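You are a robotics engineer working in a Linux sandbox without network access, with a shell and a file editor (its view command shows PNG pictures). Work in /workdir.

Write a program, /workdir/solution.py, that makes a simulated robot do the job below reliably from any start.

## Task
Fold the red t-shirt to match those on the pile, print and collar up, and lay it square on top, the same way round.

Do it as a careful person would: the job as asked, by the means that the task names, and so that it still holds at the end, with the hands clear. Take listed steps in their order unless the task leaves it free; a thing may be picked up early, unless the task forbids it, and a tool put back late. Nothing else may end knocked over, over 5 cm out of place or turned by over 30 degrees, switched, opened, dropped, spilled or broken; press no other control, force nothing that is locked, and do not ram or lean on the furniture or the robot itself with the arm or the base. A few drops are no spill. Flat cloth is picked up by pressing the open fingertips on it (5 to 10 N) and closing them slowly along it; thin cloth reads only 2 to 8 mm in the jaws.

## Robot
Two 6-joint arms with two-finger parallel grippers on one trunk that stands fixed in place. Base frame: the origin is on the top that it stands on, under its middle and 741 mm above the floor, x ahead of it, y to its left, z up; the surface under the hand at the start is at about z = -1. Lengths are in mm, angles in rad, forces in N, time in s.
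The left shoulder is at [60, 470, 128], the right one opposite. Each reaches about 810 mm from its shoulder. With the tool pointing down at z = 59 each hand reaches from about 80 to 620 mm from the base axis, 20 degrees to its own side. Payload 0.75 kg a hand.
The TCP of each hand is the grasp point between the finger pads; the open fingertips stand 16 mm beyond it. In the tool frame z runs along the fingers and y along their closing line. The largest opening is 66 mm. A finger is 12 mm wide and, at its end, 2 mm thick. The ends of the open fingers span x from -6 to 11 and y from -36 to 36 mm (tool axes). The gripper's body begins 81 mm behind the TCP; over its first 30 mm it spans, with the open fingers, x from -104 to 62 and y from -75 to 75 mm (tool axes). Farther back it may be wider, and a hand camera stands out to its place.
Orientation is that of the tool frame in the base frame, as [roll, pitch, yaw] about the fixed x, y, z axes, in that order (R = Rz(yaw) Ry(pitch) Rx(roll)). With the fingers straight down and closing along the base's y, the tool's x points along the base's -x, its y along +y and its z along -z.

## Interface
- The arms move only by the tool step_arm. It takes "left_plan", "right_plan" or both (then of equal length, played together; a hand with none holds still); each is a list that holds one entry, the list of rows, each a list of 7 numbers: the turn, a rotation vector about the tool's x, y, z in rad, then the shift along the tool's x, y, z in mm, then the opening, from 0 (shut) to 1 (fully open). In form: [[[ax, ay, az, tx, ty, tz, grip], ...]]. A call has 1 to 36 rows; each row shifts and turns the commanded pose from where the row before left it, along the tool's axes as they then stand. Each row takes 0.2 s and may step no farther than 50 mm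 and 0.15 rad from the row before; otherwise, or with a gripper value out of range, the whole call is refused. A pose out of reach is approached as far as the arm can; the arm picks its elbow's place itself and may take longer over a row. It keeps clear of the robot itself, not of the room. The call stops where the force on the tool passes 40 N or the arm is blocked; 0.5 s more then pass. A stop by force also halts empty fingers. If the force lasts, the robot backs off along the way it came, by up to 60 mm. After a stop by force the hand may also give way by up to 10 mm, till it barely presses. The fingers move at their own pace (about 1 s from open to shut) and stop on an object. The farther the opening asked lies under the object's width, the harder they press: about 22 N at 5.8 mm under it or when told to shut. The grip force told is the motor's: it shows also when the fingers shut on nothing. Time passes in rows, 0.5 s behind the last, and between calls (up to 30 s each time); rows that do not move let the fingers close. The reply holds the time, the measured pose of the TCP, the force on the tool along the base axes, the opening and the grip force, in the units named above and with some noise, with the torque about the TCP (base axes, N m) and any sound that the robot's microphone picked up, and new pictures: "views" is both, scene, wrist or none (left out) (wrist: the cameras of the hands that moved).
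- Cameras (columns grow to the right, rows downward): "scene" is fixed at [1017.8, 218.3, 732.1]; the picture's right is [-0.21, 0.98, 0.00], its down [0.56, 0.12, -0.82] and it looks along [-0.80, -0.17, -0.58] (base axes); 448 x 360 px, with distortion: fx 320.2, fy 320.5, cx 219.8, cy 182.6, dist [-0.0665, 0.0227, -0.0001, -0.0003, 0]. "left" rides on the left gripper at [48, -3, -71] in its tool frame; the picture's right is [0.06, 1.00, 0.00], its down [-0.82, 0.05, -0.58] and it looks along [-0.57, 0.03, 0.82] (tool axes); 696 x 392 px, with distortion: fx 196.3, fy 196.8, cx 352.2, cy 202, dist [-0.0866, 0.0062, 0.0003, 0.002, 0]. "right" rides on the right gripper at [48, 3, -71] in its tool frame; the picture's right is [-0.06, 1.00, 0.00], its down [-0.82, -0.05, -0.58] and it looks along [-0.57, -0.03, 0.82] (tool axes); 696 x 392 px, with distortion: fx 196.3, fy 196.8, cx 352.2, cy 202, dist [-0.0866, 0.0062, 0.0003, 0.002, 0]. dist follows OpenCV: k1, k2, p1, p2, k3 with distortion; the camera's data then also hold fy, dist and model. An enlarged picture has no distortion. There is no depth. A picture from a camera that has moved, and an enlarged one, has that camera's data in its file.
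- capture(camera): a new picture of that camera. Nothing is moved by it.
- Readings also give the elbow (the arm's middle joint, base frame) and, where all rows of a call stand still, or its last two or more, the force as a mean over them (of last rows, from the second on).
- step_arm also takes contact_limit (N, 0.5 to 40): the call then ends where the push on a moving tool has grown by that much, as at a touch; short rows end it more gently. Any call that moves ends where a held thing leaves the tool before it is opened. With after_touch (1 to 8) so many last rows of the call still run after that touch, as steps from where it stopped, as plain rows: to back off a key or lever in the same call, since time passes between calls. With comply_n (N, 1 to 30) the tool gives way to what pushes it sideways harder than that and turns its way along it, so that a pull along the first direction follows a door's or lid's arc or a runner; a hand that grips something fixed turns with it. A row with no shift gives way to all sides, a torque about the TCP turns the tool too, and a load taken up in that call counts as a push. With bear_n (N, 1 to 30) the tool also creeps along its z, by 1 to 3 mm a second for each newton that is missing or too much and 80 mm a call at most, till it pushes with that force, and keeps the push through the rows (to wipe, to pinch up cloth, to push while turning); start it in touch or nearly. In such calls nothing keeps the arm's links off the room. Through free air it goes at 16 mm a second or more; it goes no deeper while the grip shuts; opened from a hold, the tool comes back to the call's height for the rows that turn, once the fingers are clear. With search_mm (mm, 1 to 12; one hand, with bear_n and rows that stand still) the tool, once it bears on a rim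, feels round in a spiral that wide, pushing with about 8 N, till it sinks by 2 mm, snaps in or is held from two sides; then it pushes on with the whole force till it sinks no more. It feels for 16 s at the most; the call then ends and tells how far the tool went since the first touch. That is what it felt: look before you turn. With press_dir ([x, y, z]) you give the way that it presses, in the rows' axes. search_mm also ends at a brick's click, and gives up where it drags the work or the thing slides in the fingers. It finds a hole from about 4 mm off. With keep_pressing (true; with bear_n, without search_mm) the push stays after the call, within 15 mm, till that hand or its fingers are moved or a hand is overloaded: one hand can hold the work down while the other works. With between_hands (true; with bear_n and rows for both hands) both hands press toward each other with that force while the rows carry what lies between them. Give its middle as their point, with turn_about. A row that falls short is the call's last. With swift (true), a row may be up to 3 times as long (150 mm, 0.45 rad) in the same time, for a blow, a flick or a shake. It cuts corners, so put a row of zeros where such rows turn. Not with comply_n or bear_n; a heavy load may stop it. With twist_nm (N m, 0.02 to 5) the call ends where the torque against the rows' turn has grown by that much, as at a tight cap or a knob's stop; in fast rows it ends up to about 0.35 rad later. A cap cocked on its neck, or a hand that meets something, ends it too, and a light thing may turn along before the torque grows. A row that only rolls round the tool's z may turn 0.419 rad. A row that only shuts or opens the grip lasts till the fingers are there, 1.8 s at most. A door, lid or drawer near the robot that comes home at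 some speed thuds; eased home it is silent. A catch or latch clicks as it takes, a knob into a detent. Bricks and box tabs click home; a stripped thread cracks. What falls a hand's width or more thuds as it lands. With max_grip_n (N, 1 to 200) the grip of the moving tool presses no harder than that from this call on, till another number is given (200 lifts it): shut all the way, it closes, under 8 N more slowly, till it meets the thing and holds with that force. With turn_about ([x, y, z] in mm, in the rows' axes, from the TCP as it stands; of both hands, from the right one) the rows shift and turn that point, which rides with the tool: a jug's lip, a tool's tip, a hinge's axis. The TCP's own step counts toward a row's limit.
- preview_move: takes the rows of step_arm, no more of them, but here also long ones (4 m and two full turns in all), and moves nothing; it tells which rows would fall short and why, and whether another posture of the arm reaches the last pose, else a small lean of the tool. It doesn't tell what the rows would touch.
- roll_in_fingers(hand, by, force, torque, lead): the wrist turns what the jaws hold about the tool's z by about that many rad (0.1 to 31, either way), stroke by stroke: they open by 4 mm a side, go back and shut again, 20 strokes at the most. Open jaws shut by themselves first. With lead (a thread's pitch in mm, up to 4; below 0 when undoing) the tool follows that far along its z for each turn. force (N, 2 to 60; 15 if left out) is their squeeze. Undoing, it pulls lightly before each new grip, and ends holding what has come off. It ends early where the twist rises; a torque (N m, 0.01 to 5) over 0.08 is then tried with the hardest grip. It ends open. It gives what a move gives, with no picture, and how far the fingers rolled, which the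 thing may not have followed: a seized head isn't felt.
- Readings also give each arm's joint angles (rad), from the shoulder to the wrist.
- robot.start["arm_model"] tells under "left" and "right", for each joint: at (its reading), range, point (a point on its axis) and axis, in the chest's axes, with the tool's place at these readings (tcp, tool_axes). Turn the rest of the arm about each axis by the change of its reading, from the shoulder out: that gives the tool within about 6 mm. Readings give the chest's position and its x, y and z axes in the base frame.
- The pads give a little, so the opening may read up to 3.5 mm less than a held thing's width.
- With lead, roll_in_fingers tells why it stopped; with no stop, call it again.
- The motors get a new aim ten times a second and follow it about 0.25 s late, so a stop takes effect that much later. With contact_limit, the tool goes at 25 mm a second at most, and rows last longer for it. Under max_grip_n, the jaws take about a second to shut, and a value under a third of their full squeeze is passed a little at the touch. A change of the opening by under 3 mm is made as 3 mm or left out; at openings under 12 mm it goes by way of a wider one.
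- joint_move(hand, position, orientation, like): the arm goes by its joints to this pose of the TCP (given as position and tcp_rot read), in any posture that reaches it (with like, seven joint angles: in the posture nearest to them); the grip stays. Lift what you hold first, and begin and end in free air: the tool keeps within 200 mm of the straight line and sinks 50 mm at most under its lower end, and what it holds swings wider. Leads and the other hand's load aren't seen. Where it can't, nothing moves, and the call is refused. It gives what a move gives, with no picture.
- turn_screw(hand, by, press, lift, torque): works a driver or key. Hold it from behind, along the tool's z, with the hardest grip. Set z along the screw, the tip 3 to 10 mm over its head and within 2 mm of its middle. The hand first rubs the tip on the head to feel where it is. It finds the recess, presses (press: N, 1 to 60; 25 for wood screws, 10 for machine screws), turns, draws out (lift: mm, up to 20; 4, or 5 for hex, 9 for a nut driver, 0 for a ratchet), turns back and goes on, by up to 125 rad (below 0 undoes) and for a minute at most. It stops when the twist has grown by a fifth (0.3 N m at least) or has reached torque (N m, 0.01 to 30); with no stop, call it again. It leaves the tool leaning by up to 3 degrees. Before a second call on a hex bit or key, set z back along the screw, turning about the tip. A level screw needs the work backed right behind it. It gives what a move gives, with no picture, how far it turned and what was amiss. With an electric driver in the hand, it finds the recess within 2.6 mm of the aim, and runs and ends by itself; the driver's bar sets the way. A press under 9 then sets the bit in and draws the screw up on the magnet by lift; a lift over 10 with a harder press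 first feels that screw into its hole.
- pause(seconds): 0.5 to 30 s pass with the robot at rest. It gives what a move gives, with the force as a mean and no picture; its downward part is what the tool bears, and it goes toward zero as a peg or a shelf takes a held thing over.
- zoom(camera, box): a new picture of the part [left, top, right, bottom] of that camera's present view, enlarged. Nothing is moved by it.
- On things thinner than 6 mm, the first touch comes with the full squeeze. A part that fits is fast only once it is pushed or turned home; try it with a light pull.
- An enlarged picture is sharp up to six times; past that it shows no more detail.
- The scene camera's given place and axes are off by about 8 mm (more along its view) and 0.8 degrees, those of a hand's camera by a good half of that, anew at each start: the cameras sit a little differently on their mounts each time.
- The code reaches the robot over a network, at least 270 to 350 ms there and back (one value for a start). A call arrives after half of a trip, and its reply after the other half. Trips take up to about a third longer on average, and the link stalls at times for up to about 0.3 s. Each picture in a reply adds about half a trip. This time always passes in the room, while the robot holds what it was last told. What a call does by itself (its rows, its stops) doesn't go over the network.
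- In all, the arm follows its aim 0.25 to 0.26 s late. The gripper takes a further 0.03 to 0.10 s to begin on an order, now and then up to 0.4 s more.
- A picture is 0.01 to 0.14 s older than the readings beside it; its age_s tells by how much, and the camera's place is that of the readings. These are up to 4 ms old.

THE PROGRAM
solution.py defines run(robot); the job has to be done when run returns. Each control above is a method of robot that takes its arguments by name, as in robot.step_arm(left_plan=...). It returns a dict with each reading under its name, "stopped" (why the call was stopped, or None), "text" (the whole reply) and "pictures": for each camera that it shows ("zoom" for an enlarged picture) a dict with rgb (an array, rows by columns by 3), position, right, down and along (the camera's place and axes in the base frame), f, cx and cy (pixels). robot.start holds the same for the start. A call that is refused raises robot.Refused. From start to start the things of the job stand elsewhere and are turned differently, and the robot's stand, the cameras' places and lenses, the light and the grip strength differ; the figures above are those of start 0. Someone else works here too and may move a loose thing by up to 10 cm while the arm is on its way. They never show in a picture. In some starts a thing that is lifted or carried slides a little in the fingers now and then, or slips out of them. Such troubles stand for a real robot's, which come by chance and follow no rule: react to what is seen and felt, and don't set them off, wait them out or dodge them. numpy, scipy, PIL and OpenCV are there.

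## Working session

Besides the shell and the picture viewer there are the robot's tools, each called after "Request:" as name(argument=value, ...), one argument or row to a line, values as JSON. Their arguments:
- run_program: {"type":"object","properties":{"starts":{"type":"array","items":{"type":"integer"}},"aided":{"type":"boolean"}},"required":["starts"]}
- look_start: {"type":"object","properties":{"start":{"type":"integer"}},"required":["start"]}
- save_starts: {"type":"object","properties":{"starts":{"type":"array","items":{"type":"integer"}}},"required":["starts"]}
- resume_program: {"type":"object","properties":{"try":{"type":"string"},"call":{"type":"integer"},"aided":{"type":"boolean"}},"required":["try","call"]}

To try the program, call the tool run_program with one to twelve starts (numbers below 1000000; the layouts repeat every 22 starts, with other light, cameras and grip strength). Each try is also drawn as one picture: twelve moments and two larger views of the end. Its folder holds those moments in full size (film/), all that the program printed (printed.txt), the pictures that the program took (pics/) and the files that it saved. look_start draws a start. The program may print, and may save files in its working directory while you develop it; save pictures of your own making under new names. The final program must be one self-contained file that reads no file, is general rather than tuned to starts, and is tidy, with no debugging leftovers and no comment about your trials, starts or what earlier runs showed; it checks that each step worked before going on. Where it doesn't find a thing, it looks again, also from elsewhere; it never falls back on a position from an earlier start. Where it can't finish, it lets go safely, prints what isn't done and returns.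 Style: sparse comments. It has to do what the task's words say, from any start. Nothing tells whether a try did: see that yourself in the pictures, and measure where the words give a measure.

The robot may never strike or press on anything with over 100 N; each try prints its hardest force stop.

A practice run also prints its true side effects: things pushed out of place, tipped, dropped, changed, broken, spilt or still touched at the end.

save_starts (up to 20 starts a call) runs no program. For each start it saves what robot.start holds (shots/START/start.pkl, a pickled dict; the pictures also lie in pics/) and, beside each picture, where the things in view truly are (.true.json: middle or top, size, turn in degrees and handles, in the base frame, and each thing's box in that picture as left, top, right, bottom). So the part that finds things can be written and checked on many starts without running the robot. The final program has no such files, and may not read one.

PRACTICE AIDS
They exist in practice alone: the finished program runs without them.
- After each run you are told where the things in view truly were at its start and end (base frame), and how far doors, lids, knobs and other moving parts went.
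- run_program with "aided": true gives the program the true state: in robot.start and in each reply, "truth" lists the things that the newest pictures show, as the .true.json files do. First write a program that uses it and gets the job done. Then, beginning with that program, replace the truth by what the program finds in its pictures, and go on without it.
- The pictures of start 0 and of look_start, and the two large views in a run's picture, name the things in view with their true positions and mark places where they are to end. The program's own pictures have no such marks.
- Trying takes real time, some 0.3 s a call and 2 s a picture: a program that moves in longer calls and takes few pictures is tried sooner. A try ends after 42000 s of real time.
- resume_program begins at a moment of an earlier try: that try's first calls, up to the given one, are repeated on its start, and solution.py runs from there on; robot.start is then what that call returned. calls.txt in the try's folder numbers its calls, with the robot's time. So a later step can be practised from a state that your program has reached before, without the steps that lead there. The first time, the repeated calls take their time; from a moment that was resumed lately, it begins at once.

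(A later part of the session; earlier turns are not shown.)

```bash
cd /workdir && cat src/d_job.py
```

```text
# ---------------------------------------------------------------- the steps of the job

BODY_WIDTH, BODY_LENGTH = 335.0, 465.0
SLEEVE, SHOULDER_TIP, SHOULDER_SLOPE, PRINT_UP = 85.0, 397.0, 0.64, 314.0
COLLAR_LINE = np.r_[np.linspace([0, BODY_LENGTH - 10], [-200, BODY_LENGTH - 10], 5), [[-260, 410], [-330, 370]]]
RIM = np.array([p for p in itertools.product(np.linspace(-0.5, 0.5, 5), repeat=2) if 0.5 in np.abs(p)])
GYRATION = 90.0
MOST_STEPS = 30


def partly(yaws, grips, share):
    """The hands' yaws when they have made only a share of their turns."""
    return {h: yaws[h] - (1 - share) * grip.turn for h, grip in grips.items()}


class Job(Bench):
    """Shakes the shirt out, spreads it, folds both sides in, folds it in half and stacks it."""

    def __init__(self, robot):
        super().__init__(robot)
        self.collar_way = None
        self.folds = self.turns = 0
        self.leniency = 1.0
        self.shaken_by, self.failed_pushes = [], []
        self.flaw = None

    @property
    def hands(self):
        """The hand on the pile's side, and the other one."""
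        return HANDS if self.pile.centre[1] > 0 else HANDS[::-1]

    @property
    def packet_length(self):
        """The pile's top face, which is what is measured, ends short of its rounded edges."""
        return self.pile.length + 17

    @property
    def flap(self):
        """How much narrower the first fold makes the shirt."""
        return (BODY_WIDTH - self.pile.width) / 2 + 5

    @property
    def print_area(self):
        return area((self.ink > 0.4) & self.mask)

    def take(self, grips, *legs, **limits):
        """Pinches the cloth, unless the arms could not carry it along the legs."""
        states = self.plan(grips, *legs, **limits)
        if states:
            self.pinch(states, grips)
            self.collar_way, self.folds = None, 0
        return bool(states)

    def handle(self, grips, *legs, **release):
        if not self.take(grips, *legs):
            return False
        for leg in legs:
            self.carry(*leg(self.yaws))
        self.let_go(**release)
        return True

    def tip_pairs(self):
        """Pairs of tips for the left and right hand. Sleeves and hem corners lie far apart and away from the print."""
        ink = sum(cloth_map(self.views, self.level + z)[1] for z in (10, 25, 40)) * morph(self.mask, cv2.MORPH_DILATE, 10)
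        near_print = cv2.GaussianBlur(ink, (0, 0), 45 / CELL)
        near_print /= near_print.max() + 1e-3
        to_collar = np.zeros(2) if self.collar_way is None else heading(self.collar_way)

        def merit(pair):
            left, right = pair
            apart = left[0] - right[0]
            spent = any(np.linalg.norm(tip[0] - p) < 80 for tip in pair for p in self.shaken_by[:1])
            return (np.linalg.norm(apart) + 20 * unit(apart)[1] + (left[0] + right[0]) @ to_collar - 400 * spent
                    - 300 * (left[2] + right[2]) - 330 * sample(near_print, [left[0], right[0]]).sum())

        pairs = [p for p in itertools.permutations(tips(self.mask), 2) if unit(p[0][0] - p[1][0])[1] > -0.3]
        dbg("pairs", [(round(merit(p)), p[0][0].round().tolist(), p[1][0].round().tolist()) for p in sorted(pairs, key=merit, reverse=True)[:3]])  #D
        return [dict(zip(HANDS, p)) for p in sorted(pairs, key=merit, reverse=True)]

    def find_place(self, angles, handed, resting, border, reaches):
        """The frame that keeps resting points on the table, a border off the pile and (hand, point, least, most) in reach."""
        origins = GRID[::3, ::3].reshape(-1, 2)
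        origins = origins[(origins[:, 0] > 60) & (abs(origins[:, 1]) < 480)]
        options = []
        for angle in angles:
            frame = Flank([0, 0], angle, handed)
            cost = 3 * np.maximum(15 - self.table_room(origins[:, None] + frame.place(resting)).min(axis=1), 0)
            if len(border):
                cost += np.maximum(45 - self.pile.distance(origins[:, None] + frame.place(border)).min(axis=1), 0) ** 2 / 100
            for hand, point, least, most in reaches:
                points = origins + frame.place(point)
                distance = reach(hand, points)
                cost += ((distance - distance.clip(least, most)) ** 2 + self.cramped(hand, points) ** 2) / 40
                cost += 0.03 * abs(distance - distance.clip(least + 60, most - 80))
            options.append(Flank(origins[cost.argmin()], angle, handed))
            options[-1].cost = cost.min() + 15 * abs(angle - np.mean(angles))
        return min(options, key=lambda frame: frame.cost)

    def lane(self, length, span, farthest, border, grips):
        """A place to lay the shirt out, away from the robot, so that the hands get at the next (hand, point) grips."""
        inner, outer = self.hands
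        reaches = [(h, [way * span / 2, up], least, most) for h, way in ((inner, 1), (outer, -1))
                   for up, least, most in ((-20, 190, 680), (length - BITE, 230, farthest))]
        resting = [[-60, 0], [60, 0], [-150, length - 5], [150, length - 5]]
        return self.find_place(-SIDE[inner] * np.radians(np.arange(-5, 56, 5)), SIDE[inner], resting,
                               [*border, [0, 0], [0, length / 2]], reaches + [(h, p, 245, 660) for h, p in grips])

    def across(self, lane, up, z, span, yaws, tilt=0.0):
        """A stop with the hands across a lane. Tilt lowers the one on the pile's side."""
        return self.holding({h: (*lane.place([half * np.cos(tilt), up]), z - half * np.sin(tilt))
                             for h, half in zip(self.hands, (span / 2, -span / 2))}, yaws, spread=0.65 * abs(tilt))

    def laying(self, lane, span, length, yaws):
        """Stops that lay a shirt that hangs at full length along a lane, with a pleat if the lane is short."""
        hang, pleat, ahead = BODY_LENGTH - BITE + 14, (BODY_LENGTH - length) / 2, length - 100
        return [self.across(lane, up, z, span, yaws) | {"step": step} for up, z, step in (
            (-35, hang + 14, 12), (30, hang - 25, 14), (90, hang - 85, 25), (ahead, hang - ahead, 46),
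            (ahead - pleat, hang - ahead - pleat, 46), (length - BITE, 12, 46))]

    def shake_out(self, pair, folded):
        """Lifts the shirt by two tips, holds one above the other so that it unrolls, and lays it down."""
        lane = self.lane(320, 435, 725, np.linspace([175, -40], [240, 310], 5), zip(self.hands, ([150, 0], [-150, 0])))
        aloft = Flank([320, -210 * lane.handed], 0, lane.handed)
        grips = {h: TipGrip(tip, wrap(lane.angle + SIDE[h] * np.pi / 2 - angle_of(tip[1]))) for h, tip in pair.items()}
        span = min(np.linalg.norm(grips["left"].point - grips["right"].point), 420)

        def lift(yaws):
            return [self.across(aloft, 0, 200, span, yaws), self.across(aloft, 0, 320, span, yaws, min(span / 580, 0.5))]

        def stretch(yaws):
            return [self.across(aloft, 0, 320, 425, yaws, 0.5) | {"step": 5}]

        def lay(yaws, wide=435):
            return [self.across(aloft, 0, 380, wide - 15, yaws, wide / 435)] + [self.across(lane, up, z, wide, yaws) for up, z in (
                (100, 450), (-20, 400), (-20, 330), (300, 50), (315, 30), (290, 12))]

        dbg("shake_out", lane.corner, np.degrees(lane.angle).round(), round(lane.cost), round(span))  #D
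        if not self.take(grips, lift, stretch, lay, dearest=4 if folded else 2):
            return False
        self.carry(*lift(self.yaws))
        taut = self.arms.run(stretch(self.yaws), contact_limit=15 if folded else 25)
        self.check_held(None)
        wide = np.linalg.norm((self.arms.measured("left") - self.arms.measured("right"))[:3]) - 10 if taut else 435
        stops = lay(self.yaws, wide)
        if taut:
            longer = [stops[0], self.across(lane, 0, 480, wide, self.yaws), *self.laying(lane, wide, 335, self.yaws)]
            stops = longer if self.arms.is_free(longer) else stops
        self.carry(*stops)

        # Should this not have opened the shirt, the next shake spares the tip that was held longer, or else thicker.
        ends = sorted(HANDS, reverse=True,
                      key=lambda h: (any(np.linalg.norm(pair[h][0] - p) < 80 for p in self.shaken_by), self.arms.width(h)))
        self.shaken_by = [self.arms.state[h][:2] for h in ends]
        self.let_go()
        return True

    def spread_out(self, flank):
        """Hangs the shirt up by its hem, so that the shoulders fall open, and lays it out."""
        inner, outer = self.hands
        span = min(flank.width, BODY_WIDTH + 10) - 2 * BITE
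        lanes = {length: self.lane(length, span, 660, [[170, 25], [210, 140], [160, 240], [160, length]],
                                   [(inner, [115, 35]), (outer, [130, length - 15])])
                 for length in (330, 360, 390, BODY_LENGTH)}
        length, lane = min(lanes.items(), key=lambda item: item[1].cost - 0.25 * item[0])
        corners = sorted((edge_near(self.mask, flank.place([out, 0])) for out in (-BITE, BITE - flank.width)),
                         key=lambda p: p @ heading(lane.angle - np.pi / 2))
        grips = {h: EdgeGrip(p + BITE * flank.up, -flank.up, unit(p - q)) for h, p, q in zip(HANDS, corners, corners[::-1])}
        grips["left"].turn = grips["right"].turn = turn = wrap(lane.angle + np.pi / 2 - angle_of(corners[0] - corners[1]))

        def lift(yaws):
            start = np.mean(corners, axis=0) + 100 * flank.up
            return [self.across(Flank(start + share * (lane.corner - start), lane.angle - (1 - share) * turn, lane.handed),
                                0, z, span, partly(yaws, grips, share)) for share, z in ((0, 250), (0.3, 440), (0.7, 490), (1, 480))]

        dbg("spread_out", lane.corner, np.degrees(lane.angle).round(), length, round(lane.cost), round(span))  #D
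        if not self.handle(grips, lift, lambda yaws: self.laying(lane, span, length, yaws),
                           brush=dict.fromkeys(HANDS, 40 * lane.up), narrow=HANDS):
            return False
        self.collar_way, self.turns, self.shaken_by = lane.angle + np.pi, 0, []
        return True

    def draw_in(self, pair):
        """Draws the shirt by one of two tips, so that they come to lie side by side between the arms."""
        spots = GRID[::4, ::4].reshape(-1, 2)
        crowded = 5 * np.maximum(50 - self.room(spots), 0)
        half = np.linalg.norm(pair["left"][0] - pair["right"][0]) / 2
        ahead = 310 + 0.5 * (310 - np.mean([tip[0][0] for tip in pair.values()]))
        goals = {h: spots[np.argmin(np.linalg.norm(spots - [ahead, half * SIDE[h] - 70 * SIDE[self.hands[0]]], axis=1) + crowded)]
                 for h in HANDS}
        middle = GRID[self.mask].mean(axis=0)
        for end in sorted(HANDS, key=lambda h: -np.linalg.norm(goals[h] - middle)):
            tip, goal = pair[end], goals[end]
            hand = min(HANDS, key=lambda h: abs(reach(h, tip[0]) - 380))
            grip = TipGrip(tip, np.clip(wrap(angle_of(goal - middle) - angle_of(tip[1])), -1, 1))
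            dbg("draw_in", tip[0], goal)  #D
            if np.linalg.norm(goal - tip[0]) > 70 and self.handle(
                    {hand: grip}, lambda yaws: [self.holding({hand: (*goal, z)}, yaws, step=35) for z in (35, 10)]):
                return True
        return False

    def folding_place(self):
        """Where the near crease should lie for folding: collar toward the pile, all later grips within reach."""
        sleeve_hand, hem_hand = self.hands
        side, seam = SIDE[sleeve_hand], self.flap - BODY_WIDTH
        resting = [[0, 0], [0, BODY_LENGTH - 25], [seam + 15, 15], [seam - SLEEVE + 35, 340]]
        reaches = [(hem_hand, [0, 0], 190, 600), (sleeve_hand, [15, BODY_LENGTH - 50], 245, 600),
                   (hem_hand, [seam + 15, BITE], 245, 600), (sleeve_hand, [seam - SLEEVE + 25, 335], 0, 660),
                   (hem_hand, [15 - self.pile.width, BODY_LENGTH - 25], 0, 570), (sleeve_hand, [-15, 280], 0, 600)]
        return self.find_place(side * np.radians(np.arange(86, 111, 4)), side, resting, COLLAR_LINE, reaches)

    def turn_over(self, flank):
        """Hangs the shirt up by a line along one side, and lays it toward the robot with its other face up.

        What lies beyond that line falls to the upper side, so a shirt that lay print up gets its first fold this way.
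        """
        sleeve_hand, hem_hand = self.hands
        goal, print_up = self.folding_place(), self.print_area > 1500
        upper, inset, hem_inset = flank, BITE, BITE
        if print_up:
            chest, inset, hem_inset = print_frame(self.ink, self.mask, flank.angle), self.flap - 10, self.flap - 17
            # Having hung by the other shoulder draws the collar toward it.
            seam = BODY_WIDTH / 2 - (30 if self.turns else 0)
            upper = Flank(chest.place([-flank.handed * seam, -PRINT_UP]), chest.angle, flank.handed)
        out, up = upper.own(GRID[self.mask]).T
        line = min(-inset, out[up > 0.8 * up.max()].max() - 20)
        top, usual = up[abs(out - line) < 3].max(), SHOULDER_TIP + SHOULDER_SLOPE * inset
        grips = {hem_hand: EdgeGrip(edge_near(self.mask, flank.place([-hem_inset, 0])) + BITE * flank.up, -flank.up),
                 sleeve_hand: EdgeGrip(upper.place([line, top - BITE - 3]), upper.way(heading(1.27)), bite=BITE + 2)}
        held = {hem_hand: BITE - 10, sleeve_hand: np.clip(top - 6, usual - 15, 440) - BITE + 15}
        start, mean = np.mean([g.point for g in grips.values()], axis=0) - 100 * flank.out, np.mean(list(held.values()))
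        angle = angle_of(grips[sleeve_hand].point - grips[hem_hand].point)
        grips["left"].turn = grips["right"].turn = turn = wrap(goal.angle - angle)
        body = BODY_WIDTH - inset
        drop = body + SLEEVE

        def lift(yaws):
            stops = []
            for share, z in ((0, 180), (0.25, drop - 60), (0.5, drop + 25), (0.75, drop + 35), (1, drop + 35)):
                frame = Flank(start + share * (goal.place([-200, mean]) - start), angle + share * turn, goal.handed)
                points = {h: frame.place([0, (u - mean) * min(0.94 + share / 8, 1)]) for h, u in held.items()}
                ahead = max(150 - min(p[0] for p in points.values()), 0)
                stops.append(self.holding({h: (p[0] + ahead, p[1], z) for h, p in points.items()}, partly(yaws, grips, share)))
            return stops

        def lay(yaws):
            return [self.holding({h: (*goal.place([-away, u]), z) for h, u in held.items()}, yaws, step=step)
                    for away, z, step in ((drop + pull, drop + 35, 30), (drop + pull, drop + 12, 8), (body + pull, body, 22),
                                          (85, 80, 35), (0, 16, 25))]

        for pull in (55, 20, -20) if print_up else (-20, -60):
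            dbg("turn_over", round(line), goal.corner, np.degrees(goal.angle).round(), round(goal.cost), pull, round(top), round(usual))  #D
            if self.handle(grips, lift, lay, brush={hem_hand: -25 * goal.up, sleeve_hand: 25 * goal.up}):
< truncated lines 253-323 >
...0, end], [120, end]])])  #D
        self.carry(*lay(self.yaws, end, aside))
        self.let_go(dict.fromkeys(HANDS, -45 * strip.up))
        self.collar_way, self.folds = strip.angle + np.pi, 3
        return True

    def stack(self, packet):
        """Lifts the folded shirt by both sides, near its stiff folded end, and lays it on the pile collar first."""
        pile, bite = self.pile, 42
        low, high = np.percentile(packet.own(GRID[self.mask]), [0.5, 99.5], axis=0)
        line = 80 - packet.length / 2
        sides = dict(zip(HANDS, sorted(self.sides_at(packet, line), key=lambda a: -a * pile.across[1])))
        grips = {h: LayerGrip(packet.place([a - np.sign(a) * bite, line]), np.sign(a) * packet.across, bite=bite, leeway=0.3)
                 for h, a in sides.items()}
        grips["left"].turn = grips["right"].turn = turn = wrap(pile.angle - packet.angle)
        half = (np.ptp(list(sides.values())) + pile.width) / 4 - 24
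        aside, end = [np.mean(list(sides.values())), line + 2] - (low + high) / 2
        held = {h: np.array([aside + np.sign(a) * half, 0]) for h, a in sides.items()}
        top, hang = pile.height - self.level + 5, high[1] - line
        first = end + hang - 45
        # The hanging end drifts toward the outstretched arm.
        askew = Box(pile.centre + [0, 6 * SIDE[self.hands[0]]], pile.angle)

        def over(frame, up, z, yaws, pitch=0.0, step=30):
            return self.holding({h: (*frame.place(p + [0, up]), z) for h, p in held.items()},
                                yaws, -pitch * frame.up, LayerGrip.tilt, step=step)

        def lift(yaws):
            start = packet.place([0, line + 0.25 * hang])
            return [over(Box(start + share * (askew.place([0, first]) - start), packet.angle + share * turn), 0,
                         top + hang + 20, partly(yaws, grips, share)) for share in np.linspace(0, 1, 5)]

        def touch(yaws):
            return [over(askew, up, top + z, yaws, pitch) for up, z, pitch in (
                (first, hang - 15, 0), (end + 65, 95, 0.3), (end + 20, 55, 0.3))]

        def lay(yaws):
            return [over(pile, end - 2, top + 28, yaws, 0.3, 15), over(pile, end, top + 17, yaws, 0.1, 15)]

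        dbg("stack", packet.centre, packet.angle, packet.width, packet.length, turn, sides, round(hang), round(end))  #D
        if not self.take(grips, lift, touch, lay):
            return False
        for h in HANDS:
            held[h] += packet.own(packet.centre + self.misses[h])
        dbg("held", held)  #D
        for leg in (lift, touch, lay):
            self.carry(*leg(self.yaws))
        self.carry({h: shifted(self.arms.state[h], self.arms.lag(h).clip([-8, -8, 0], 8)) for h in HANDS})
        self.let_go({h: 28 * np.sign(a) * pile.across for h, a in sides.items()})
        self.stacked, self.mask = True, np.zeros_like(self.mask)
        return True

    def awkwardness(self, pile):
        """By how much a pile misses the zone in which both hands can lay a shirt on it."""
        misses = []
        for h in HANDS:
            across = SIDE[h] * np.sign(pile.across[1]) * (pile.width / 2 - 30)
            spots = pile.place([[across, 70 - pile.length / 2], [across, pile.length / 2 - 35]])
            misses += [reach(h, spots) - reach(h, spots).clip([190, 215], [700, 720]), self.cramped(h, spots)]
        return np.linalg.norm(misses)

    def intrusion(self, pile):
        """How far a pile reaches into the middle of the table, which is needed for folding."""
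        return max(160 - (pile.place(RIM * [pile.width, pile.length])[:, 1] * SIDE[self.hands[0]]).min(), 0)

    def slides(self):
        """Arcs along which a push on one side moves the pile, as (effort, its poses, that side, the push's slant)."""
        pile = self.pile
        for face, slant, distance, turn in itertools.product(range(4), np.linspace(-0.3, 0.3, 5), range(15, 340, 15),
                                                             np.linspace(-0.9, 0.9, 19)):
            way = pile.angle + (face - 1) * np.pi / 2 + slant
            if GYRATION ** 2 * abs(turn) / distance + 110 * abs(slant) < (78, 62)[face % 2]:
                yield 0.1 * distance + 15 * abs(turn) + 20 * abs(slant), [
                    Box(pile.centre + distance * k * np.sinc(turn * k / 2 / np.pi) * heading(way + turn * k / 2),
                        pile.angle + turn * k, pile.width, pile.length) for k in np.linspace(0, 1, 5)]

    def pushing(self, poses):
        """Stops at which the open fingertips of one hand push a box through its poses, or None."""
        first, way = poses[0], poses[2].own(poses[3].centre) - poses[2].own(poses[1].centre)
        inward = heading(np.round(angle_of(way) / np.pi * 2) * np.pi / 2)
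        beside = GYRATION ** 2 * (poses[3].angle - poses[1].angle) * np.array([way[1], -way[0]]) / (way @ way)
        place = beside - way * (abs(inward) @ [first.width, first.length] / 2 + 5 + beside @ inward) / (way @ inward)
        if any(np.linalg.norm(first.place(place) - spot) < 25 for spot in self.failed_pushes):
            return None
        for lean, hand, run_up in itertools.product((0.5 if self.stacked else 0.35, 0.3, 0.2, 0.6, 0.1), self.hands, (45, 28)):
            steps = [(first, run_up + 10, 90), (first, run_up, 12), *((p, 0, 12) for p in poses),
                     (poses[-1], 20, 18), (poses[-1], 30, 90)]
            ahead = bearing(hand, poses[2].place(place))
            yaw = ahead + wrap(angle_of(poses[2].place(inward) - poses[2].centre) + np.pi - ahead)
            states = [np.array([*p.place(place - back * inward), self.floor + z, yaw + p.angle - poses[2].angle,
                                *lean * (p.place(inward) - p.centre), 1]) for p, back, z in steps]
            if all(inverse(hand, s, 1) is not None for s in states[1:-1]):
                states = [reaching(hand, s[:3], s[3], 1, s[4:6]) for s in states]
                if all(arm_balls(hand, s, self.fixed) is not None for s in states):
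                    return [{hand: s} for s in states]
        return None

    def shove(self, cost, both_ways=True):
        """Slides the pile to where cost is least, and from where it can be slid back. Returns False if no push helps."""
        keep_off = depth_in(self.mask)

        def crowding(poses):
            points = np.concatenate([p.place(RIM * [p.width, p.length]) for p in poses])
            return max(25 - self.table_room(points).min(), 0) + max(35 + sample(keep_off, points).max(), 0)

        present = cost(self.pile)
        options = [(cost(poses[-1]) + effort + 3 * crowding(poses[2:]), poses)
                   for effort, poses in self.slides() if cost(poses[-1]) < present - 18]
        for _, poses in sorted(options, key=lambda o: o[0])[:300]:
            stops = self.pushing(poses)
            if stops and sample(keep_off, [s[:2] for stop in stops for s in stop.values()]).max() < -45 and (
                    not both_ways or self.pushing(poses[::-1])):
                dbg("shove", stops[2], round(present), round(cost(poses[-1])), poses[-1].centre.round(), np.degrees(poses[-1].angle).round())  #D
                self.arms.travel({h: self.aside(h) for h in HANDS} | stops[0], views="both")
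                self.check_unmoved(self.pictures())
                push = [stop | {"step": step} for stop, step in zip(stops[1:], (22, 18, 22, 22, 22, 12, 8, 22))]
                self.failed_pushes += [s[:2] for s in stops[2].values()]
                if self.arms.would_fall_short(push):
                    dbg("PREVIEW short")  #D
                    continue
                self.arms.move(*push)
                self.failed_pushes.pop()
                self.set_pile(lost := self.pile.carried_to(poses[-1]))
                self.look(poses[-1].centre)
                if self.pile is lost:
                    raise Setback("the pile is not where it was pushed")
                return True
        return False

    def shove_until(self, cost, enough, **options):
        for _ in range(4):
            if cost(self.pile) < enough or not self.shove(cost, **options):
                break

    def clear_folding_place(self):
        if self.intrusion(self.pile) > 45:
            self.shove(lambda pile: self.intrusion(pile) + 0.6 * self.awkwardness(pile))

    def misplacement(self, pile):
        return np.hypot(np.linalg.norm(pile.centre - self.home.centre), 100 * wrap(pile.angle - self.home.angle))

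    def inspect(self):
        """Checks the shirt on the pile. One that lies badly is taken off again, as long as patience lasts."""
        self.flaw = "the shirt on the pile could not be checked"
        self.look(self.pile.centre, track_pile=False)
        pile = self.pile
        top = folded_top(self.views, self.cloth & (pile.distance(GRID) < 80), self.level, angle=pile.angle)
        dbg_map("end", self.views, pile.height + 20, [], [pile])  #D
        if top is None:
            self.flaw = "the shirt on the pile shows no print"
        else:
            low, high = np.percentile(pile.own(GRID[top.mask]), [0.3, 99.7], axis=0)
            beyond = np.array([-low, high]) - [pile.width / 2, pile.length / 2]
            dbg("TOP", pile.own(top.centre).round(), round(top.width), round(top.length), np.degrees(wrap(top.angle - pile.angle)).round(), top.height - self.level, (pile.own(top.print) - pile.own(pile.print)).round(), beyond.T.ravel().round())  #D
            square = -28 < beyond.min() and beyond.max() < 28 and abs(wrap(top.angle - pile.angle)) < 0.22
            self.flaw = None if square else "the shirt does not lie square on the pile"
        if self.flaw and self.leniency < 1.5:
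            self.leniency += 0.2
            ways = {h: SIDE[h] * np.sign(pile.across[1]) for h in HANDS}
            shoulders = {h: (pile.place([way * (pile.width / 2 - 30), pile.length / 2 - 40]), unit(way * pile.across + pile.up))
                         for h, way in ways.items()}
            self.stacked = False
            self.stacked = not self.shake_out(shoulders, True)
        if self.stacked and top:
            pile.height, pile.mask = top.height, top.mask
            self.set_pile(pile)

    def is_tidy(self, box, far):
        """Whether the folds made so far came out as they should."""
        if self.folds == 1:
            misses = [(far.width + self.flap - BODY_WIDTH) / 24, (far.length - BODY_LENGTH) / 35] if far.whole else [np.inf]
        else:
            size, play = (([self.pile.width - 8, BODY_LENGTH - 5], [22, 38]) if self.folds == 2 else
                          ([self.pile.width + 1, self.packet_length], [18, 22]))
            misses = [*np.subtract([box.width, box.length], size) / play,
                      box.distance(outline(self.mask)).max() / 32, (area(self.mask) / (box.width * box.length) - 1) / 0.09]
        if self.folds < 3:
            misses.append(self.print_area / 600)
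        elif self.print_area > 6000:
            misses.append(box.own(GRID[(self.ink > 0.4) & self.mask].mean(axis=0))[0] / 30)
        else:
            return False
        dbg("tidy", self.folds, np.round(misses, 2))  #D
        return np.abs(misses).max() < self.leniency

    def fold_on(self):
        """Makes the next fold. Turning the shirt over undoes an untidy one. Returns False if neither is possible."""
        box = fit_box(self.mask, self.collar_way)
        far = flank_of(self.mask, box, -SIDE[self.hands[0]])
        dbg("box", self.folds, box.centre.round(), np.degrees(box.angle).round(), round(box.width), round(box.length), "ink", self.print_area, "far", {k: np.round(v * 1.0, 2).tolist() for k, v in vars(far).items() if k in "corner angle width length whole"})  #D
        if self.folds and not self.is_tidy(box, far):
            self.leniency += 0.1
        elif self.folds == 1 and self.fold_side(far):
            return True
        elif self.folds == 2 and any(self.fold_in_half(box, hands, shift)
                                     for hands in (self.hands, self.hands[::-1]) for shift in (0, 25, 50)):
            return True
        elif self.folds == 3:
            self.shove_until(self.awkwardness, 30)
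            if self.stack(fit_box(self.mask, box.angle)):
                self.inspect()
                return True
        patience = 6 if self.print_area > 1500 else 3
        spread = self.folds == 2 or area(self.mask) > 0.62 * BODY_WIDTH * BODY_LENGTH
        return spread and box.length > BODY_LENGTH - 120 and self.turns < patience and self.turn_over(far)

    def next_step(self):
        """Does what the shirt's present shape calls for."""
        if not self.mask.any():
            self.interpret(self.tour(SURVEY + OVERVIEW))
        if not self.mask.any():
            raise Setback("no shirt in view")
        if self.folds < 3:
            self.clear_folding_place()
        found = flanks(self.mask, (self.ink > 0.4) & self.mask) if self.folds < 2 else []
        if self.collar_way is not None and found and found[0].sure and abs(wrap(found[0].angle - self.collar_way)) > 0.8:
            self.collar_way, self.folds = None, 0
        if self.collar_way is not None:
            done = self.fold_on()
        else:
            done = any(self.spread_out(flank) for flank in found if flank.doubt < (32 if self.shaken_by else 25))
        if not done and not any(self.shake_out(pair, self.folds > 0) or self.draw_in(pair) for pair in self.tip_pairs()[:4]):
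            raise Setback("the shirt is out of reach")

    def attempt(self, action, *arguments, **options):
        """Whether an action went through. If not, the hands are emptied."""
        try:
            action(*arguments, **options)
        except (Setback, ValueError, IndexError) as setback:
            print(f"Setback: {setback}.")
            dbg("SETBACK", traceback.format_exc() if not isinstance(setback, Setback) else setback)  #D
            if not isinstance(setback, Setback):
                self.collar_way, self.folds = None, 0
            self.put_down()
            return False
        return True


def run(robot):
    job = Job(robot)
    dbg_job(job)  #D
    if not any(job.attempt(job.survey, ahead) for ahead in (0, 40, 80)):
        print("Not done: the shirt and the pile were not both found.")
        return
    for _ in range(MOST_STEPS):
        job.attempt(job.next_step)
        if job.stacked:
            break
        job.attempt(job.look) or job.attempt(job.look)
        if dbg_enough(job): break  #D
    for _ in range(3):
        if job.attempt(job.shove_until, job.misplacement, 27, both_ways=False):
            break
        job.attempt(job.look)
    job.attempt(job.arms.travel, {h: job.aside(h) for h in HANDS})
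    dbg_end(job)  #D

    undone = [job.flaw if job.stacked else "the shirt does not lie folded on the pile",
              job.misplacement(job.pile) > 50 and "the pile is not back in its place"]
    print("Not done: " + "; ".join(filter(None, undone)) + "." if any(undone) else "The shirt lies folded on the pile.")
```

View /workdir/pics/a.png

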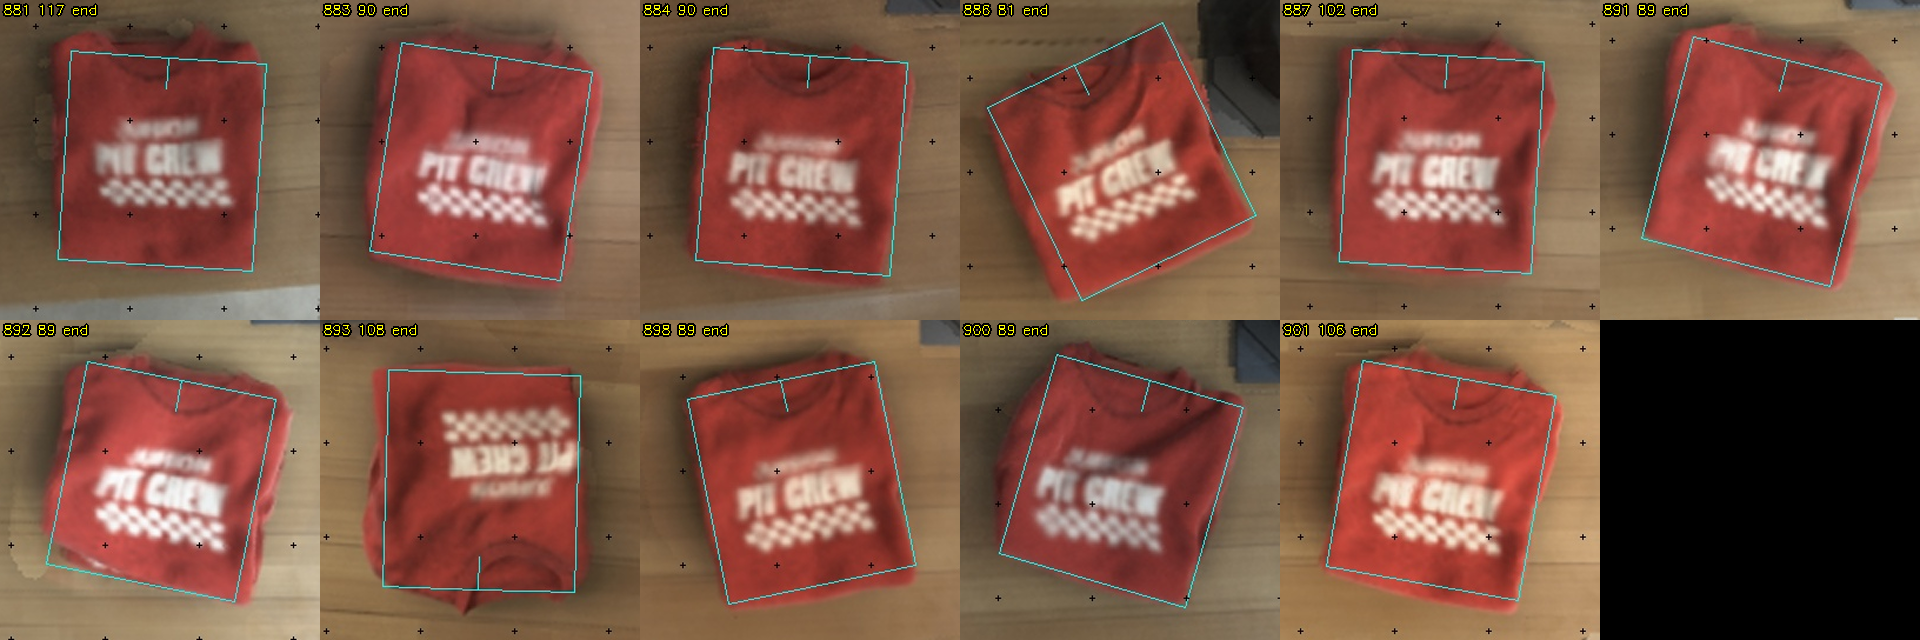

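```bash
cd /workdir && sed -n 250,326p src/d_job.py; cat src/c_work.py
```

```text
        for pull in (55, 20, -20) if print_up else (-20, -60):
            dbg("turn_over", round(line), goal.corner, np.degrees(goal.angle).round(), round(goal.cost), pull, round(top), round(usual))  #D
            if self.handle(grips, lift, lay, brush={hem_hand: -25 * goal.up, sleeve_hand: 25 * goal.up}):
                self.collar_way, self.folds, self.turns = goal.angle, int(print_up), self.turns + 1
                return True
        return False

    def fold_side(self, flank):
        """Folds the second side in by its hem corner and cuff, so that the shirt is as wide as the pile."""
        sleeve_hand, hem_hand = self.hands
        out, up = flank.own(GRID[self.mask]).T
        cuff = flank.place([out.max() - 38, up[abs(out - out.max() + 25) < 5].mean()])
        grips = {hem_hand: EdgeGrip(edge_near(self.mask, flank.place([0, BITE])) - BITE * flank.out, flank.out, -flank.up),
                 sleeve_hand: EdgeGrip(cuff, flank.out, bite=34)}
        held = {h: flank.own(grip.point) for h, grip in grips.items()}
        rungs = np.arange(30, flank.length - 50, 10)
        slope, far = theilslopes([out[abs(up - r) < 5].min() for r in rungs], rungs, method="joint")[:2]
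        creases = {h: far + slope * p[1] + self.pile.width for h, p in held.items()}
        held[sleeve_hand][1] += 6

        def swing(yaws):
            return [self.holding({h: (*flank.place([creases[h] + (p[0] - creases[h]) * np.cos(angle), p[1]]),
                                      18 + 12 * (h == sleeve_hand) * angle / np.pi + 0.7 * (p[0] - creases[h]) * np.sin(angle))
                                  for h, p in held.items()}, yaws, 0.16 * angle * flank.out, step=30)
                    for angle in np.radians([50, 90, 130, 160, 180])]

        dbg("fold_side", held, creases)  #D
        if not self.handle(grips, swing, brush={hem_hand: -38 * flank.out, sleeve_hand: -28 * flank.out}, narrow=[hem_hand]):
            return False
        self.collar_way, self.folds = flank.angle, 2
        return True

    def sides_at(self, box, up):
        """Where the shirt's two sides lie across a box."""
        own = box.own(GRID[self.mask])
        return np.percentile(own[abs(own[:, 1] - up) < 8, 0], [0.5, 99.5])

    def fold_in_half(self, strip, hands, shift):
        """Lifts the shoulders, which draws the hem within reach, and lays them a little beyond it."""
        own, bite, jut = strip.own(GRID[self.mask]), 36, 2 * self.packet_length + 64 - strip.length
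        collar, hem = np.percentile(own[:, 1], 99.8), -strip.length / 2
        near_first = sorted(self.sides_at(strip, collar - 65) + [17, -17], key=lambda a: a * strip.across[0])
        held = {h: np.array([a, own[abs(own[:, 0] - a) < 4, 1].max() - bite]) for h, a in zip(hands, near_first)}
        grips = {h: EdgeGrip(strip.place(p), strip.up, bite=bite, leeway=0.3) for h, p in held.items()}
        line, shift = np.mean([p[1] for p in held.values()]), shift * np.sign(strip.across[0])
        fold_edge = np.linspace([-strip.width / 2, (hem + collar - jut) / 2], [strip.width / 2, (hem + collar - jut) / 2], 7)
        draw = next(d for d in range(0, 355, 5) if self.pile.distance(strip.place(fold_edge + [0, d])).min() < 32
                    or max(reach(h, strip.place([p[0], hem + d])) for h, p in held.items()) < 585 or d == 350
                    or max(reach(h, strip.place(p + [0, d - 135])) for h, p in held.items()) > 750 and d > 150)

        def at(aside, up, z, slope, yaws, lean=0.0):
            """A stop for the middle of the line between the hands, where the cloth rises toward the collar by slope."""
            return self.holding({h: (*strip.place([1.047 * p[0] + aside, up + (p[1] - line) * np.cos(slope)]),
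                                     z + (p[1] - line) * np.sin(slope)) for h, p in held.items()}, yaws, lean * strip.up, step=31)

        def lift(yaws):
            return [at(shift / 2, line, 100, 0.7, yaws), at(shift, line + draw - 125, 225, 1.2, yaws)]

        def lay(yaws, end=hem + draw, aside=shift):
            return [at(aside + (shift - aside) * back / 290, end - jut + collar - line + back, z, slope, yaws, lean)
                    for back, z, slope, lean in ((275, 110, 1.9, 0), (110, 100, 2.6, 0.1), (25, 60, 2.95, 0.2), (0, 27, np.pi, 0.3))]

        dbg("fold_in_half", strip.centre.round(), round(strip.width), round(strip.length), collar, held, draw, jut)  #D
        if not self.take(grips, lift, lay):
            return False
        self.carry(*lift(self.yaws), views="both")
        across, up = strip.own(GRID[cloth_map(self.pictures(), self.level + 8)[0]]).T
        near_hem, end, aside = (abs(across - shift / 2) < strip.width / 2 + 35) & (abs(up - hem - draw) < 90), hem + draw, shift
        if area(near_hem) > 3000:
            end = np.percentile(up[near_hem], 4)
            sides = np.percentile(across[near_hem & (up < end + 50)], [2, 98])
            aside = sides.mean() - np.mean(near_first) if abs(np.ptp(sides) - strip.width) < 30 else shift
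        dbg("hem end", hem + draw, end, aside)  #D
        dbg_map("drawn", self.pictures(), self.level + 8, [cloth_map(self.pictures(), self.level + 8)[0]], [strip.place([[-120, end], [120, end]])])  #D
        self.carry(*lay(self.yaws, end, aside))
        self.let_go(dict.fromkeys(HANDS, -45 * strip.up))
        self.collar_way, self.folds = strip.angle + np.pi, 3
# ---------------------------------------------------------------- looking and handling

# Poses of the left hand as x, y, z, yaw and lean; the right hand mirrors them.
SURVEY = [(250, 440, 270, 0, 0), (250, 300, 280, -0.7, 0), (350, 200, 400, 0, 0.6), (330, 150, 190, 0, 0),
          (330, 150, 190, 1.6, 0), (330, 400, 190, 1.6, 0), (250, 300, 280, 1.05, 0), (490, 320, 190, 0, 0)]
OVERVIEW = [(420, 280, 280, 0, 0), (210, 280, 290, 0, 0), (300, 200, 410, 2.1, 0.6)]
HOVER, BITE, EMPTY = 125.0, 29.0, 0.6


class TipGrip:
    """The fingers close across a tip. They lean away from the heap, narrow side to it, and so take nothing else."""

    tilt, leeway, follow, thickness, nudge = 0.0, 0.8, 0.0, (EMPTY, 6.2), 7.0

    def __init__(self, tip, turn):
        self.point, self.outward, self.turn = tip[0] - 14 * tip[1], tip[1], turn
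        self.ways = [heading(angle_of(self.outward) + np.pi / 2)]

    def stance(self, way, skew):
        """Where the middle of the jaws comes down, and their opening."""
        return self.point, 0.72

    def dislike(self, yaw, lean):
        return 2 * abs(lean - 0.42) if heading(yaw) @ self.outward < 0 else 1.2 + 2 * abs(lean + 0.5)


class EdgeGrip:
    """One finger comes down on the point, a bite inside an edge, and the other, a little lower, beside the edge.

    They close along one of the ways, give or take leeway; afterwards the hand turns by turn.
    """

    tilt, turn, follow, thickness, nudge = 0.06, 0.0, 0.0, (EMPTY, 12.0), 7.0

    def __init__(self, point, *ways, bite=BITE, leeway=0.55):
        self.point, self.ways, self.outward, self.bite, self.leeway = point, ways, ways[0], bite, leeway

    def stance(self, way, skew):
        span = (self.bite + 12) / np.cos(skew)
        return self.point + span / 2 * heading(angle_of(way) + skew), span / JAWS

    @staticmethod
    def dislike(yaw, lean):
        return 2 * abs(lean)


class LayerGrip(EdgeGrip):
    """The hand follows as it closes, so the inner finger stays put while the outer one scoops up every layer."""

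    tilt, follow, thickness, nudge = 0.2, 17.0, (4.6, 14.0), 10.0


class Bench:
    """The arms, and what they know of the table, the pile and the shirt."""

    def __init__(self, robot):
        self.arms = Arms(robot)
        self.errors, self.level, self.floor = np.zeros(30), -4.0, None
        self.table, self.walled, self.fixed = None, False, STAND_BALLS
        self.views = self.cloth = self.ink = self.mask = self.pile = self.home = self.moved = None
        self.stacked = False
        self.yaws, self.misses, self.trim = {}, {}, dict.fromkeys(HANDS, 0.0)

    def pictures(self):
        return [View(c, self.arms.reply).correct(self.errors) for c in self.arms.reply["pictures"]]

    def tour(self, poses, hands=HANDS):
        views = []
        for x, y, z, yaw, lean in poses:
            points = {h: [x, y * SIDE[h], z] for h in hands}
            self.arms.travel({h: reaching(h, p, yaw * SIDE[h], 1, lean * heading(bearing(h, p))) for h, p in points.items()},
                             views="both" if (x, y, z, yaw, lean) == poses[-1] else "wrist")
            views += self.pictures()
            if (x, y, z, yaw, lean) == OVERVIEW[1]:
                self.arms.resync()
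        return views

    def survey(self, ahead):
        """Calibrates arms and cameras, and finds the table, the pile and the shirt."""
        self.errors, self.pile = np.zeros(30), None
        views = self.tour([(x + ahead, y + ahead, *rest) for x, y, *rest in SURVEY] + OVERVIEW)
        self.errors, self.level = calibrate(views)
        self.arms.set_offsets({"left": self.errors[:6], "right": self.errors[12:18]})
        self.table = find_table(views, self.level)
        self.walled = is_walled(views, self.table, self.level)
        if self.walled:
            self.fixed = np.r_[STAND_BALLS, [[*self.table.place([0, self.table.length / 2 + 10 + 1e5]), 0, 1e5]]]
            dbg("walled")  #D
        dbg_keep("calibration", (self.errors, self.level, vars(self.table)))  #D
        latest = depth_in(cloth_map(views[-7:], self.level + 6)[0]) > 10
        dbg("stale views", [i for i, v in enumerate(views) if is_missing(v, latest, self.level)])  #D
        self.interpret([v for v in views[:-7] if not is_missing(v, latest, self.level)] + views[-7:])
        if not self.mask.any():
            raise Setback("no shirt in view")
        self.home = Box(self.pile.centre, self.pile.angle)
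        self.feel_table()

    def feel_table(self):
        """Sets the fingertips gently on a bare spot, to learn at what height each hand reads the table."""
        spots = {}
        for h in HANDS:
            ring = SHOULDER[h][:2] + np.concatenate([r * heading(np.linspace(-1.5, 1.5, 41)).T for r in (290, 350, 410)])
            room = np.min([self.room(ring), -sample(depth_in(self.mask), ring), 190 - abs(ring[:, 1] * SIDE[h] - 330) / 1.5], axis=0)
            spots[h] = np.array([*ring[room.argmax()], self.level, 0, 0, 0, 0.6])
        self.arms.travel(self.over(spots, HOVER))
        self.arms.run([{h: shifted(s, (0, 0, 14)) for h, s in spots.items()} | {"step": 25},
                       {h: shifted(s, (0, 0, -12)) for h, s in spots.items()} | {"step": 1.5}], contact_limit=25)
        felt = {h: np.clip(self.arms.measured(h)[2], self.level - 9, self.level + 3) for h in HANDS}
        dbg("felt", {h: round(z - self.level, 1) for h, z in felt.items()})  #D
        self.floor = np.mean(list(felt.values()))
        self.arms.move(self.over(spots, HOVER))

    def look(self, closely_at=None, track_pile=True):
        views = self.tour(OVERVIEW)
        if closely_at is not None:
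            x, y = closely_at
            views += self.tour([(max(x + dx, 260), max(abs(y) + dy, 60), 200, 0, 0) for dx, dy in ((-40, -90), (90, 0), (-40, 90))],
                               HANDS[:1] if y > 0 else HANDS[1:])
        self.interpret(views, track_pile)

    def interpret(self, views, track_pile=True):
        self.views = views
        self.cloth, self.ink = cloth_map(views, self.level + 6)
        if track_pile:
            self.find_pile()
        rest = blobs(morph(self.cloth & (self.pile.distance(GRID) > 12), cv2.MORPH_OPEN, 8), 12000)
        self.mask = rest[0] if rest and not self.stacked else np.zeros_like(self.cloth)
        dbg("look", _n[0], "area", area(self.mask), "pile", self.pile.centre.round(), np.degrees(self.pile.angle).round(), round(self.pile.width), round(self.pile.length), round(self.pile.height - self.level), self.pile.own(self.pile.print).round())  #D
        dbg_map("look", views, self.level + 6, [self.mask], [self.pile, self.table], [t[0] for t in tips(self.mask)] if self.mask.any() else [])  #D

    def find_pile(self):
        known = (self.pile.height, self.pile.angle) if self.pile else ()
        tops = [folded_top(self.views, blob, self.level, *known) for blob in blobs(self.cloth, 30000) if area(blob) < 90000]
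        tops = [t for t in tops if t and t.height > self.level + 25 and area(t.mask ^ (t.distance(GRID) < 0)) < 0.2 * area(t.mask)
                and (self.pile is None or np.linalg.norm(t.centre - self.pile.centre) < 170)]
        if tops and self.moved == "pile":
            self.home = Box(self.home.centre + tops[0].centre - self.pile.centre, self.home.angle + tops[0].angle - self.pile.angle)
        if tops:
            self.set_pile(tops[0])
        if self.pile is None:
            raise Setback("no pile in view")

    def set_pile(self, pile):
        self.pile = pile
        steps = np.linspace(-0.45, 0.45, 6)
        spots = pile.place(np.array(list(itertools.product(steps * pile.width, steps * pile.length))))
        self.arms.obstacles = np.r_[self.fixed, [[*p, pile.height - 36, 28] for p in spots]]

    def table_room(self, points):
        """How far points lie from the table's edge and the robot."""
        return np.min([-self.table.distance(points), np.linalg.norm(points, axis=-1) - 60,
                       *(Box(SHOULDER[h][:2], 0, 216, 210).distance(points) for h in HANDS)], axis=0)

    def room(self, points):
        return np.minimum(self.table_room(points), self.pile.distance(points) - 20)

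    def cramped(self, hand, points):
        """By how much points lie too near the trunk or a wall, or too far behind the trunk, for a hand."""
        behind = np.where(points[..., 1] * SIDE[hand] > 60, 90, 120) - points[..., 0]
        wall = self.walled * (self.table.own(points)[..., 1] - self.table.length / 2 + 70)
        return np.max([160 - np.linalg.norm(points, axis=-1), behind, wall], axis=0).clip(0)

    def pinches(self, hand, grip):
        """States that set both fingertips down at a grip, as (cost, state, the arm's balls)."""
        ahead = bearing(hand, grip.point)
        ground = self.floor + (self.pile.distance(grip.point) < 0) * (self.pile.height - self.level + 4)
        for (rank, way), turn, lean in itertools.product(enumerate(grip.ways), np.radians(np.arange(0, 360, 15)),
                                                         np.linspace(-0.8, 0.8, 17)):
            skew = wrap(2 * turn) / 2
            if abs(skew) > grip.leeway:
                continue
            yaw = ahead + wrap(angle_of(way) + np.pi / 2 + turn - ahead)
            middle, opening = grip.stance(way, skew)
            state = np.array([*middle, ground, yaw, *lean * heading(yaw) - grip.tilt * heading(angle_of(way) + skew), opening])
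            balls = None if inverse(hand, shifted(state, (0, 0, 22)), 1) is None else arm_balls(hand, state, self.arms.obstacles)
            if balls is not None:
                outward = SIDE[hand] * (yaw + grip.turn)
                twist = max(abs(outward + 0.9) - 2.6, 0) + 0.05 * abs(outward - 1.2)
                yield 0.8 * rank + 0.6 * abs(skew) / grip.leeway + grip.dislike(yaw, lean) + twist, state, balls

    def apart(self, wished, least=0.0):
        """States at the wished points that are in reach, with the wrists leaning apart as far as they need to."""
        middle = np.mean([s[:2] for s in wished.values()], axis=0)
        for kept, spread in [*itertools.product((1, 0.5, 0), least + np.arange(0, 0.7, 0.07)), (1, 0)]:
            states = {h: reaching(h, s[:3], s[3], s[6], kept * s[4:6] + spread * unit(middle - s[:2])) for h, s in wished.items()}
            if self.arms.fits(states, 22):
                break
        return states

    def holding(self, points, yaws, lean=(0, 0), spread=0.0, **pace):
        """A stop for shut hands, with heights above the table."""
        return self.apart({h: np.array([*p[:2], min(p[2] + self.floor, 235 + 1.3 * reach(h, p)), yaws[h], *lean, 0])
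                           for h, p in points.items()}, spread) | pace

    def plan(self, grips, *legs, dearest=5.0):
        """The cheapest pinch from which the hands can follow the stops that the legs give for their yaws, or None."""
        options = [(sum(o[0] for o in choice), {h: o[1] for h, o in zip(grips, choice)})
                   for choice in itertools.product(*(list(self.pinches(h, g)) for h, g in grips.items()))
                   if len(choice) < 2 or gap(choice[0][2], choice[1][2]) > 18]
        idle, tried = {h: self.aside(h) for h in HANDS if h not in grips}, []
        why = []  #D
        for cost, states in sorted(options, key=lambda o: o[0]):
            yaws = {h: s[3] + grips[h].turn for h, s in states.items()}
            if cost > dearest or len(tried) > 40 or tried.count(yaws) > 1:
                continue
            tried.append(yaws)
            try:
                stops = [self.over(states, 25)] + [stop for leg in legs for stop in leg(yaws)]
                if self.arms.is_free([self.over(states, HOVER)], idle | states) and self.arms.is_free(stops, idle | states):
                    dbg("plan", round(cost, 2), len(why), why[:1], {h: s.round(2).tolist() for h, s in states.items()})  #D
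                    return states
                why.append(dbg_why(self.arms, stops, idle | states))  #D
            except Setback as e:  #D
                why.append(str(e))  #D
            except Setback:
                pass
        dbg("no plan", (len(options), [(h, g.point.round().tolist(), len(list(self.pinches(h, g)))) for h, g in grips.items()]), *[f"\n   {np.round(list(y.values()), 1)} {w}" for y, w in zip(tried, why)][::12])  #D
        return None

    @staticmethod
    def aside(hand):
        return reaching(hand, [260, 480 * SIDE[hand], 290], 0, 1)

    def over(self, states, height, opening=None):
        return self.apart({h: shifted(s, (0, 0, height), opening) for h, s in states.items()})

    def check_unmoved(self, views):
        """Neither the shirt nor the pile may be missing where they were last seen, unless that was just looked into."""
        before, self.moved = self.moved, None
        for name, mask, height in (("pile", self.pile.mask, self.pile.height - 6), ("shirt", self.mask, self.level + 6)):
            if name != before and any(is_missing(v, mask, height) for v in views):
                self.moved = name
                raise Setback(f"the {name} has been moved")

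    def close_on(self, states, grips):
        """Presses the open fingertips down, shuts them and lifts them a little. Returns why that ended early, or None."""
        arms = self.arms
        above = {h: shifted(s, (0, 0, np.sin(grips[h].tilt) * s[6] * JAWS / 2 + 14)) for h, s in states.items()}
        arms.move(self.over(states, 45), above | {"step": 16})
        down = {}
        for h, s in above.items():
            # The arm is softer the farther it reaches, so there the aim lies deeper.
            depth = (np.interp(reach(h, s), [180, 270, 400, 500, 600, 800], [-1.5, 1.7, 3.8, 5.9, 8.5, 15])
                     - 4 * min(abs(s[4:6] @ heading(s[3])), 0.35) - np.clip(arms.lag(h)[2], -4, 1))
            down[h] = shifted(s, (*0.7 * arms.lag(h)[:2].clip(-8, 8), -14 - depth))
        arms.run([{h: shifted(s, (0, 0, self.trim[h])) for h, s in down.items()} | {"rows": 5}])
        self.misses |= {h: (arms.measured(h) - s)[:2] for h, s in states.items()}
        scooping = any(grips[h].follow for h in states)
        for again in (False, True, True):
            shut = {h: shifted(s, (*-grips[h].follow * grips[h].outward, self.trim[h] - 3 * scooping), 0) for h, s in down.items()}
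            why = arms.run([shut | {"rows": 6 if scooping else 1}] + [{"rows": 4}] * (scooping or again) + [self.over(shut, 30)])
            if why is None or "force" not in why:
                break
            for h in down:
                self.trim[h] += 1.5 * (f"{h} hand" in why)
        for h in down:
            if arms.width(h) < EMPTY:
                self.trim[h] = max(self.trim[h] - 1, -2)
        return why

    def pinch(self, states, grips):
        """Takes hold of the cloth. A hand that gets too much or too little tries once more, farther out or in."""
        arms = self.arms
        arms.travel({h: self.aside(h) for h in HANDS} | self.over(states, HOVER), views="wrist")
        dbg_map("hover", self.pictures(), self.level + 6, [self.mask], [s[:2] + np.outer([-1, 1], 33 * s[6] * heading(s[3] + np.pi / 2)) for s in states.values()])  #D
        self.check_unmoved(self.pictures())
        self.yaws = {h: s[3] + grips[h].turn for h, s in states.items()}
        why = self.close_on(states, grips)
        excess = {h: np.sign(arms.width(h) - np.clip(arms.width(h), *grips[h].thickness)) for h in states}
        shifts = {h: grips[h].nudge * excess[h] * grips[h].outward for h in states if excess[h]}
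        if shifts:
            dbg("REGRIP", excess)  #D
            arms.move({h: shifted(arms.state[h], (0, 0, -10)) for h in shifts},
                      {h: shifted(states[h], (0, 0, 14)) for h in shifts} | {"rows": 4})
            why = self.close_on({h: shifted(states[h], (*shift, 0)) for h, shift in shifts.items()}, grips)
            self.misses |= {h: self.misses[h] + shift for h, shift in shifts.items()}
        self.check_held(why)

    def check_held(self, why):
        for h in self.yaws:
            if not EMPTY < self.arms.width(h) < 15:
                raise Setback(f"the {h} hand does not hold the cloth")
        if why:
            raise Setback(f"a move ended early: {why}")

    def carry(self, *stops, **options):
        options["views"] = "both"  #D
        self.check_held(self.arms.run(stops, **options))

    def let_go(self, brush=None, narrow=()):
        """Opens the fingers, brushes the edge between them flat, and draws them out along their length."""
        states, stops = {h: self.arms.state[h] for h in self.yaws}, []
        brush = brush or dict.fromkeys(states, (0, 0))
        for shift, pace in ((lambda h, s: (0, 0, 15 * abs(tool_axes(s)[2, 1])), {}), (lambda h, s: 0, {"rows": 2}),
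                            (lambda h, s: (*brush[h], 8 if h in narrow else 12), {"step": 16}),
                            (lambda h, s: -40 * tool_axes(s)[:, 2], {"step": 20}), (lambda h, s: (0, 0, HOVER - 40), {})):
            states = self.apart({h: drawn_in(h, shifted(s, shift(h, s), 0.22 if h in narrow and len(stops) < 3 else 0.45))
                                 for h, s in states.items()})
            stops.append(states | pace)
        self.arms.run(stops)
        self.yaws = {}

    def put_down(self):
        """After a setback: lowers what is still held onto the free middle of the table, and lets go."""
        states = {h: self.arms.state[h] for h in self.yaws}
        held = [s for h, s in states.items() if self.arms.width(h) > EMPTY and s[2] > self.floor + 80]
        with contextlib.suppress(Setback):
            if held:
                shift = [300, -80 * np.sign(self.pile.centre[1])] - np.mean(held, axis=0)[:2]
                middle = np.mean(list(states.values()), axis=0)[:2]
                goals = {h: drawn_in(h, shifted(s, (*shift + 0.15 * (middle - s[:2]), 0)), 700) for h, s in states.items()}
                self.arms.run([self.holding({h: (max(s[0], 220), s[1], max(share * (s[2] - self.floor), 30)) for h, s in goals.items()},
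                                            {h: s[3] for h, s in states.items()}, step=30) for share in (0.8, 0)])
            if states:
                self.let_go()
        shut = {h: shifted(self.arms.state[h], opening=0.6) for h in HANDS if self.arms.width(h) < 20}
        if shut:
            self.arms.run([shut])
        self.yaws = {}
```

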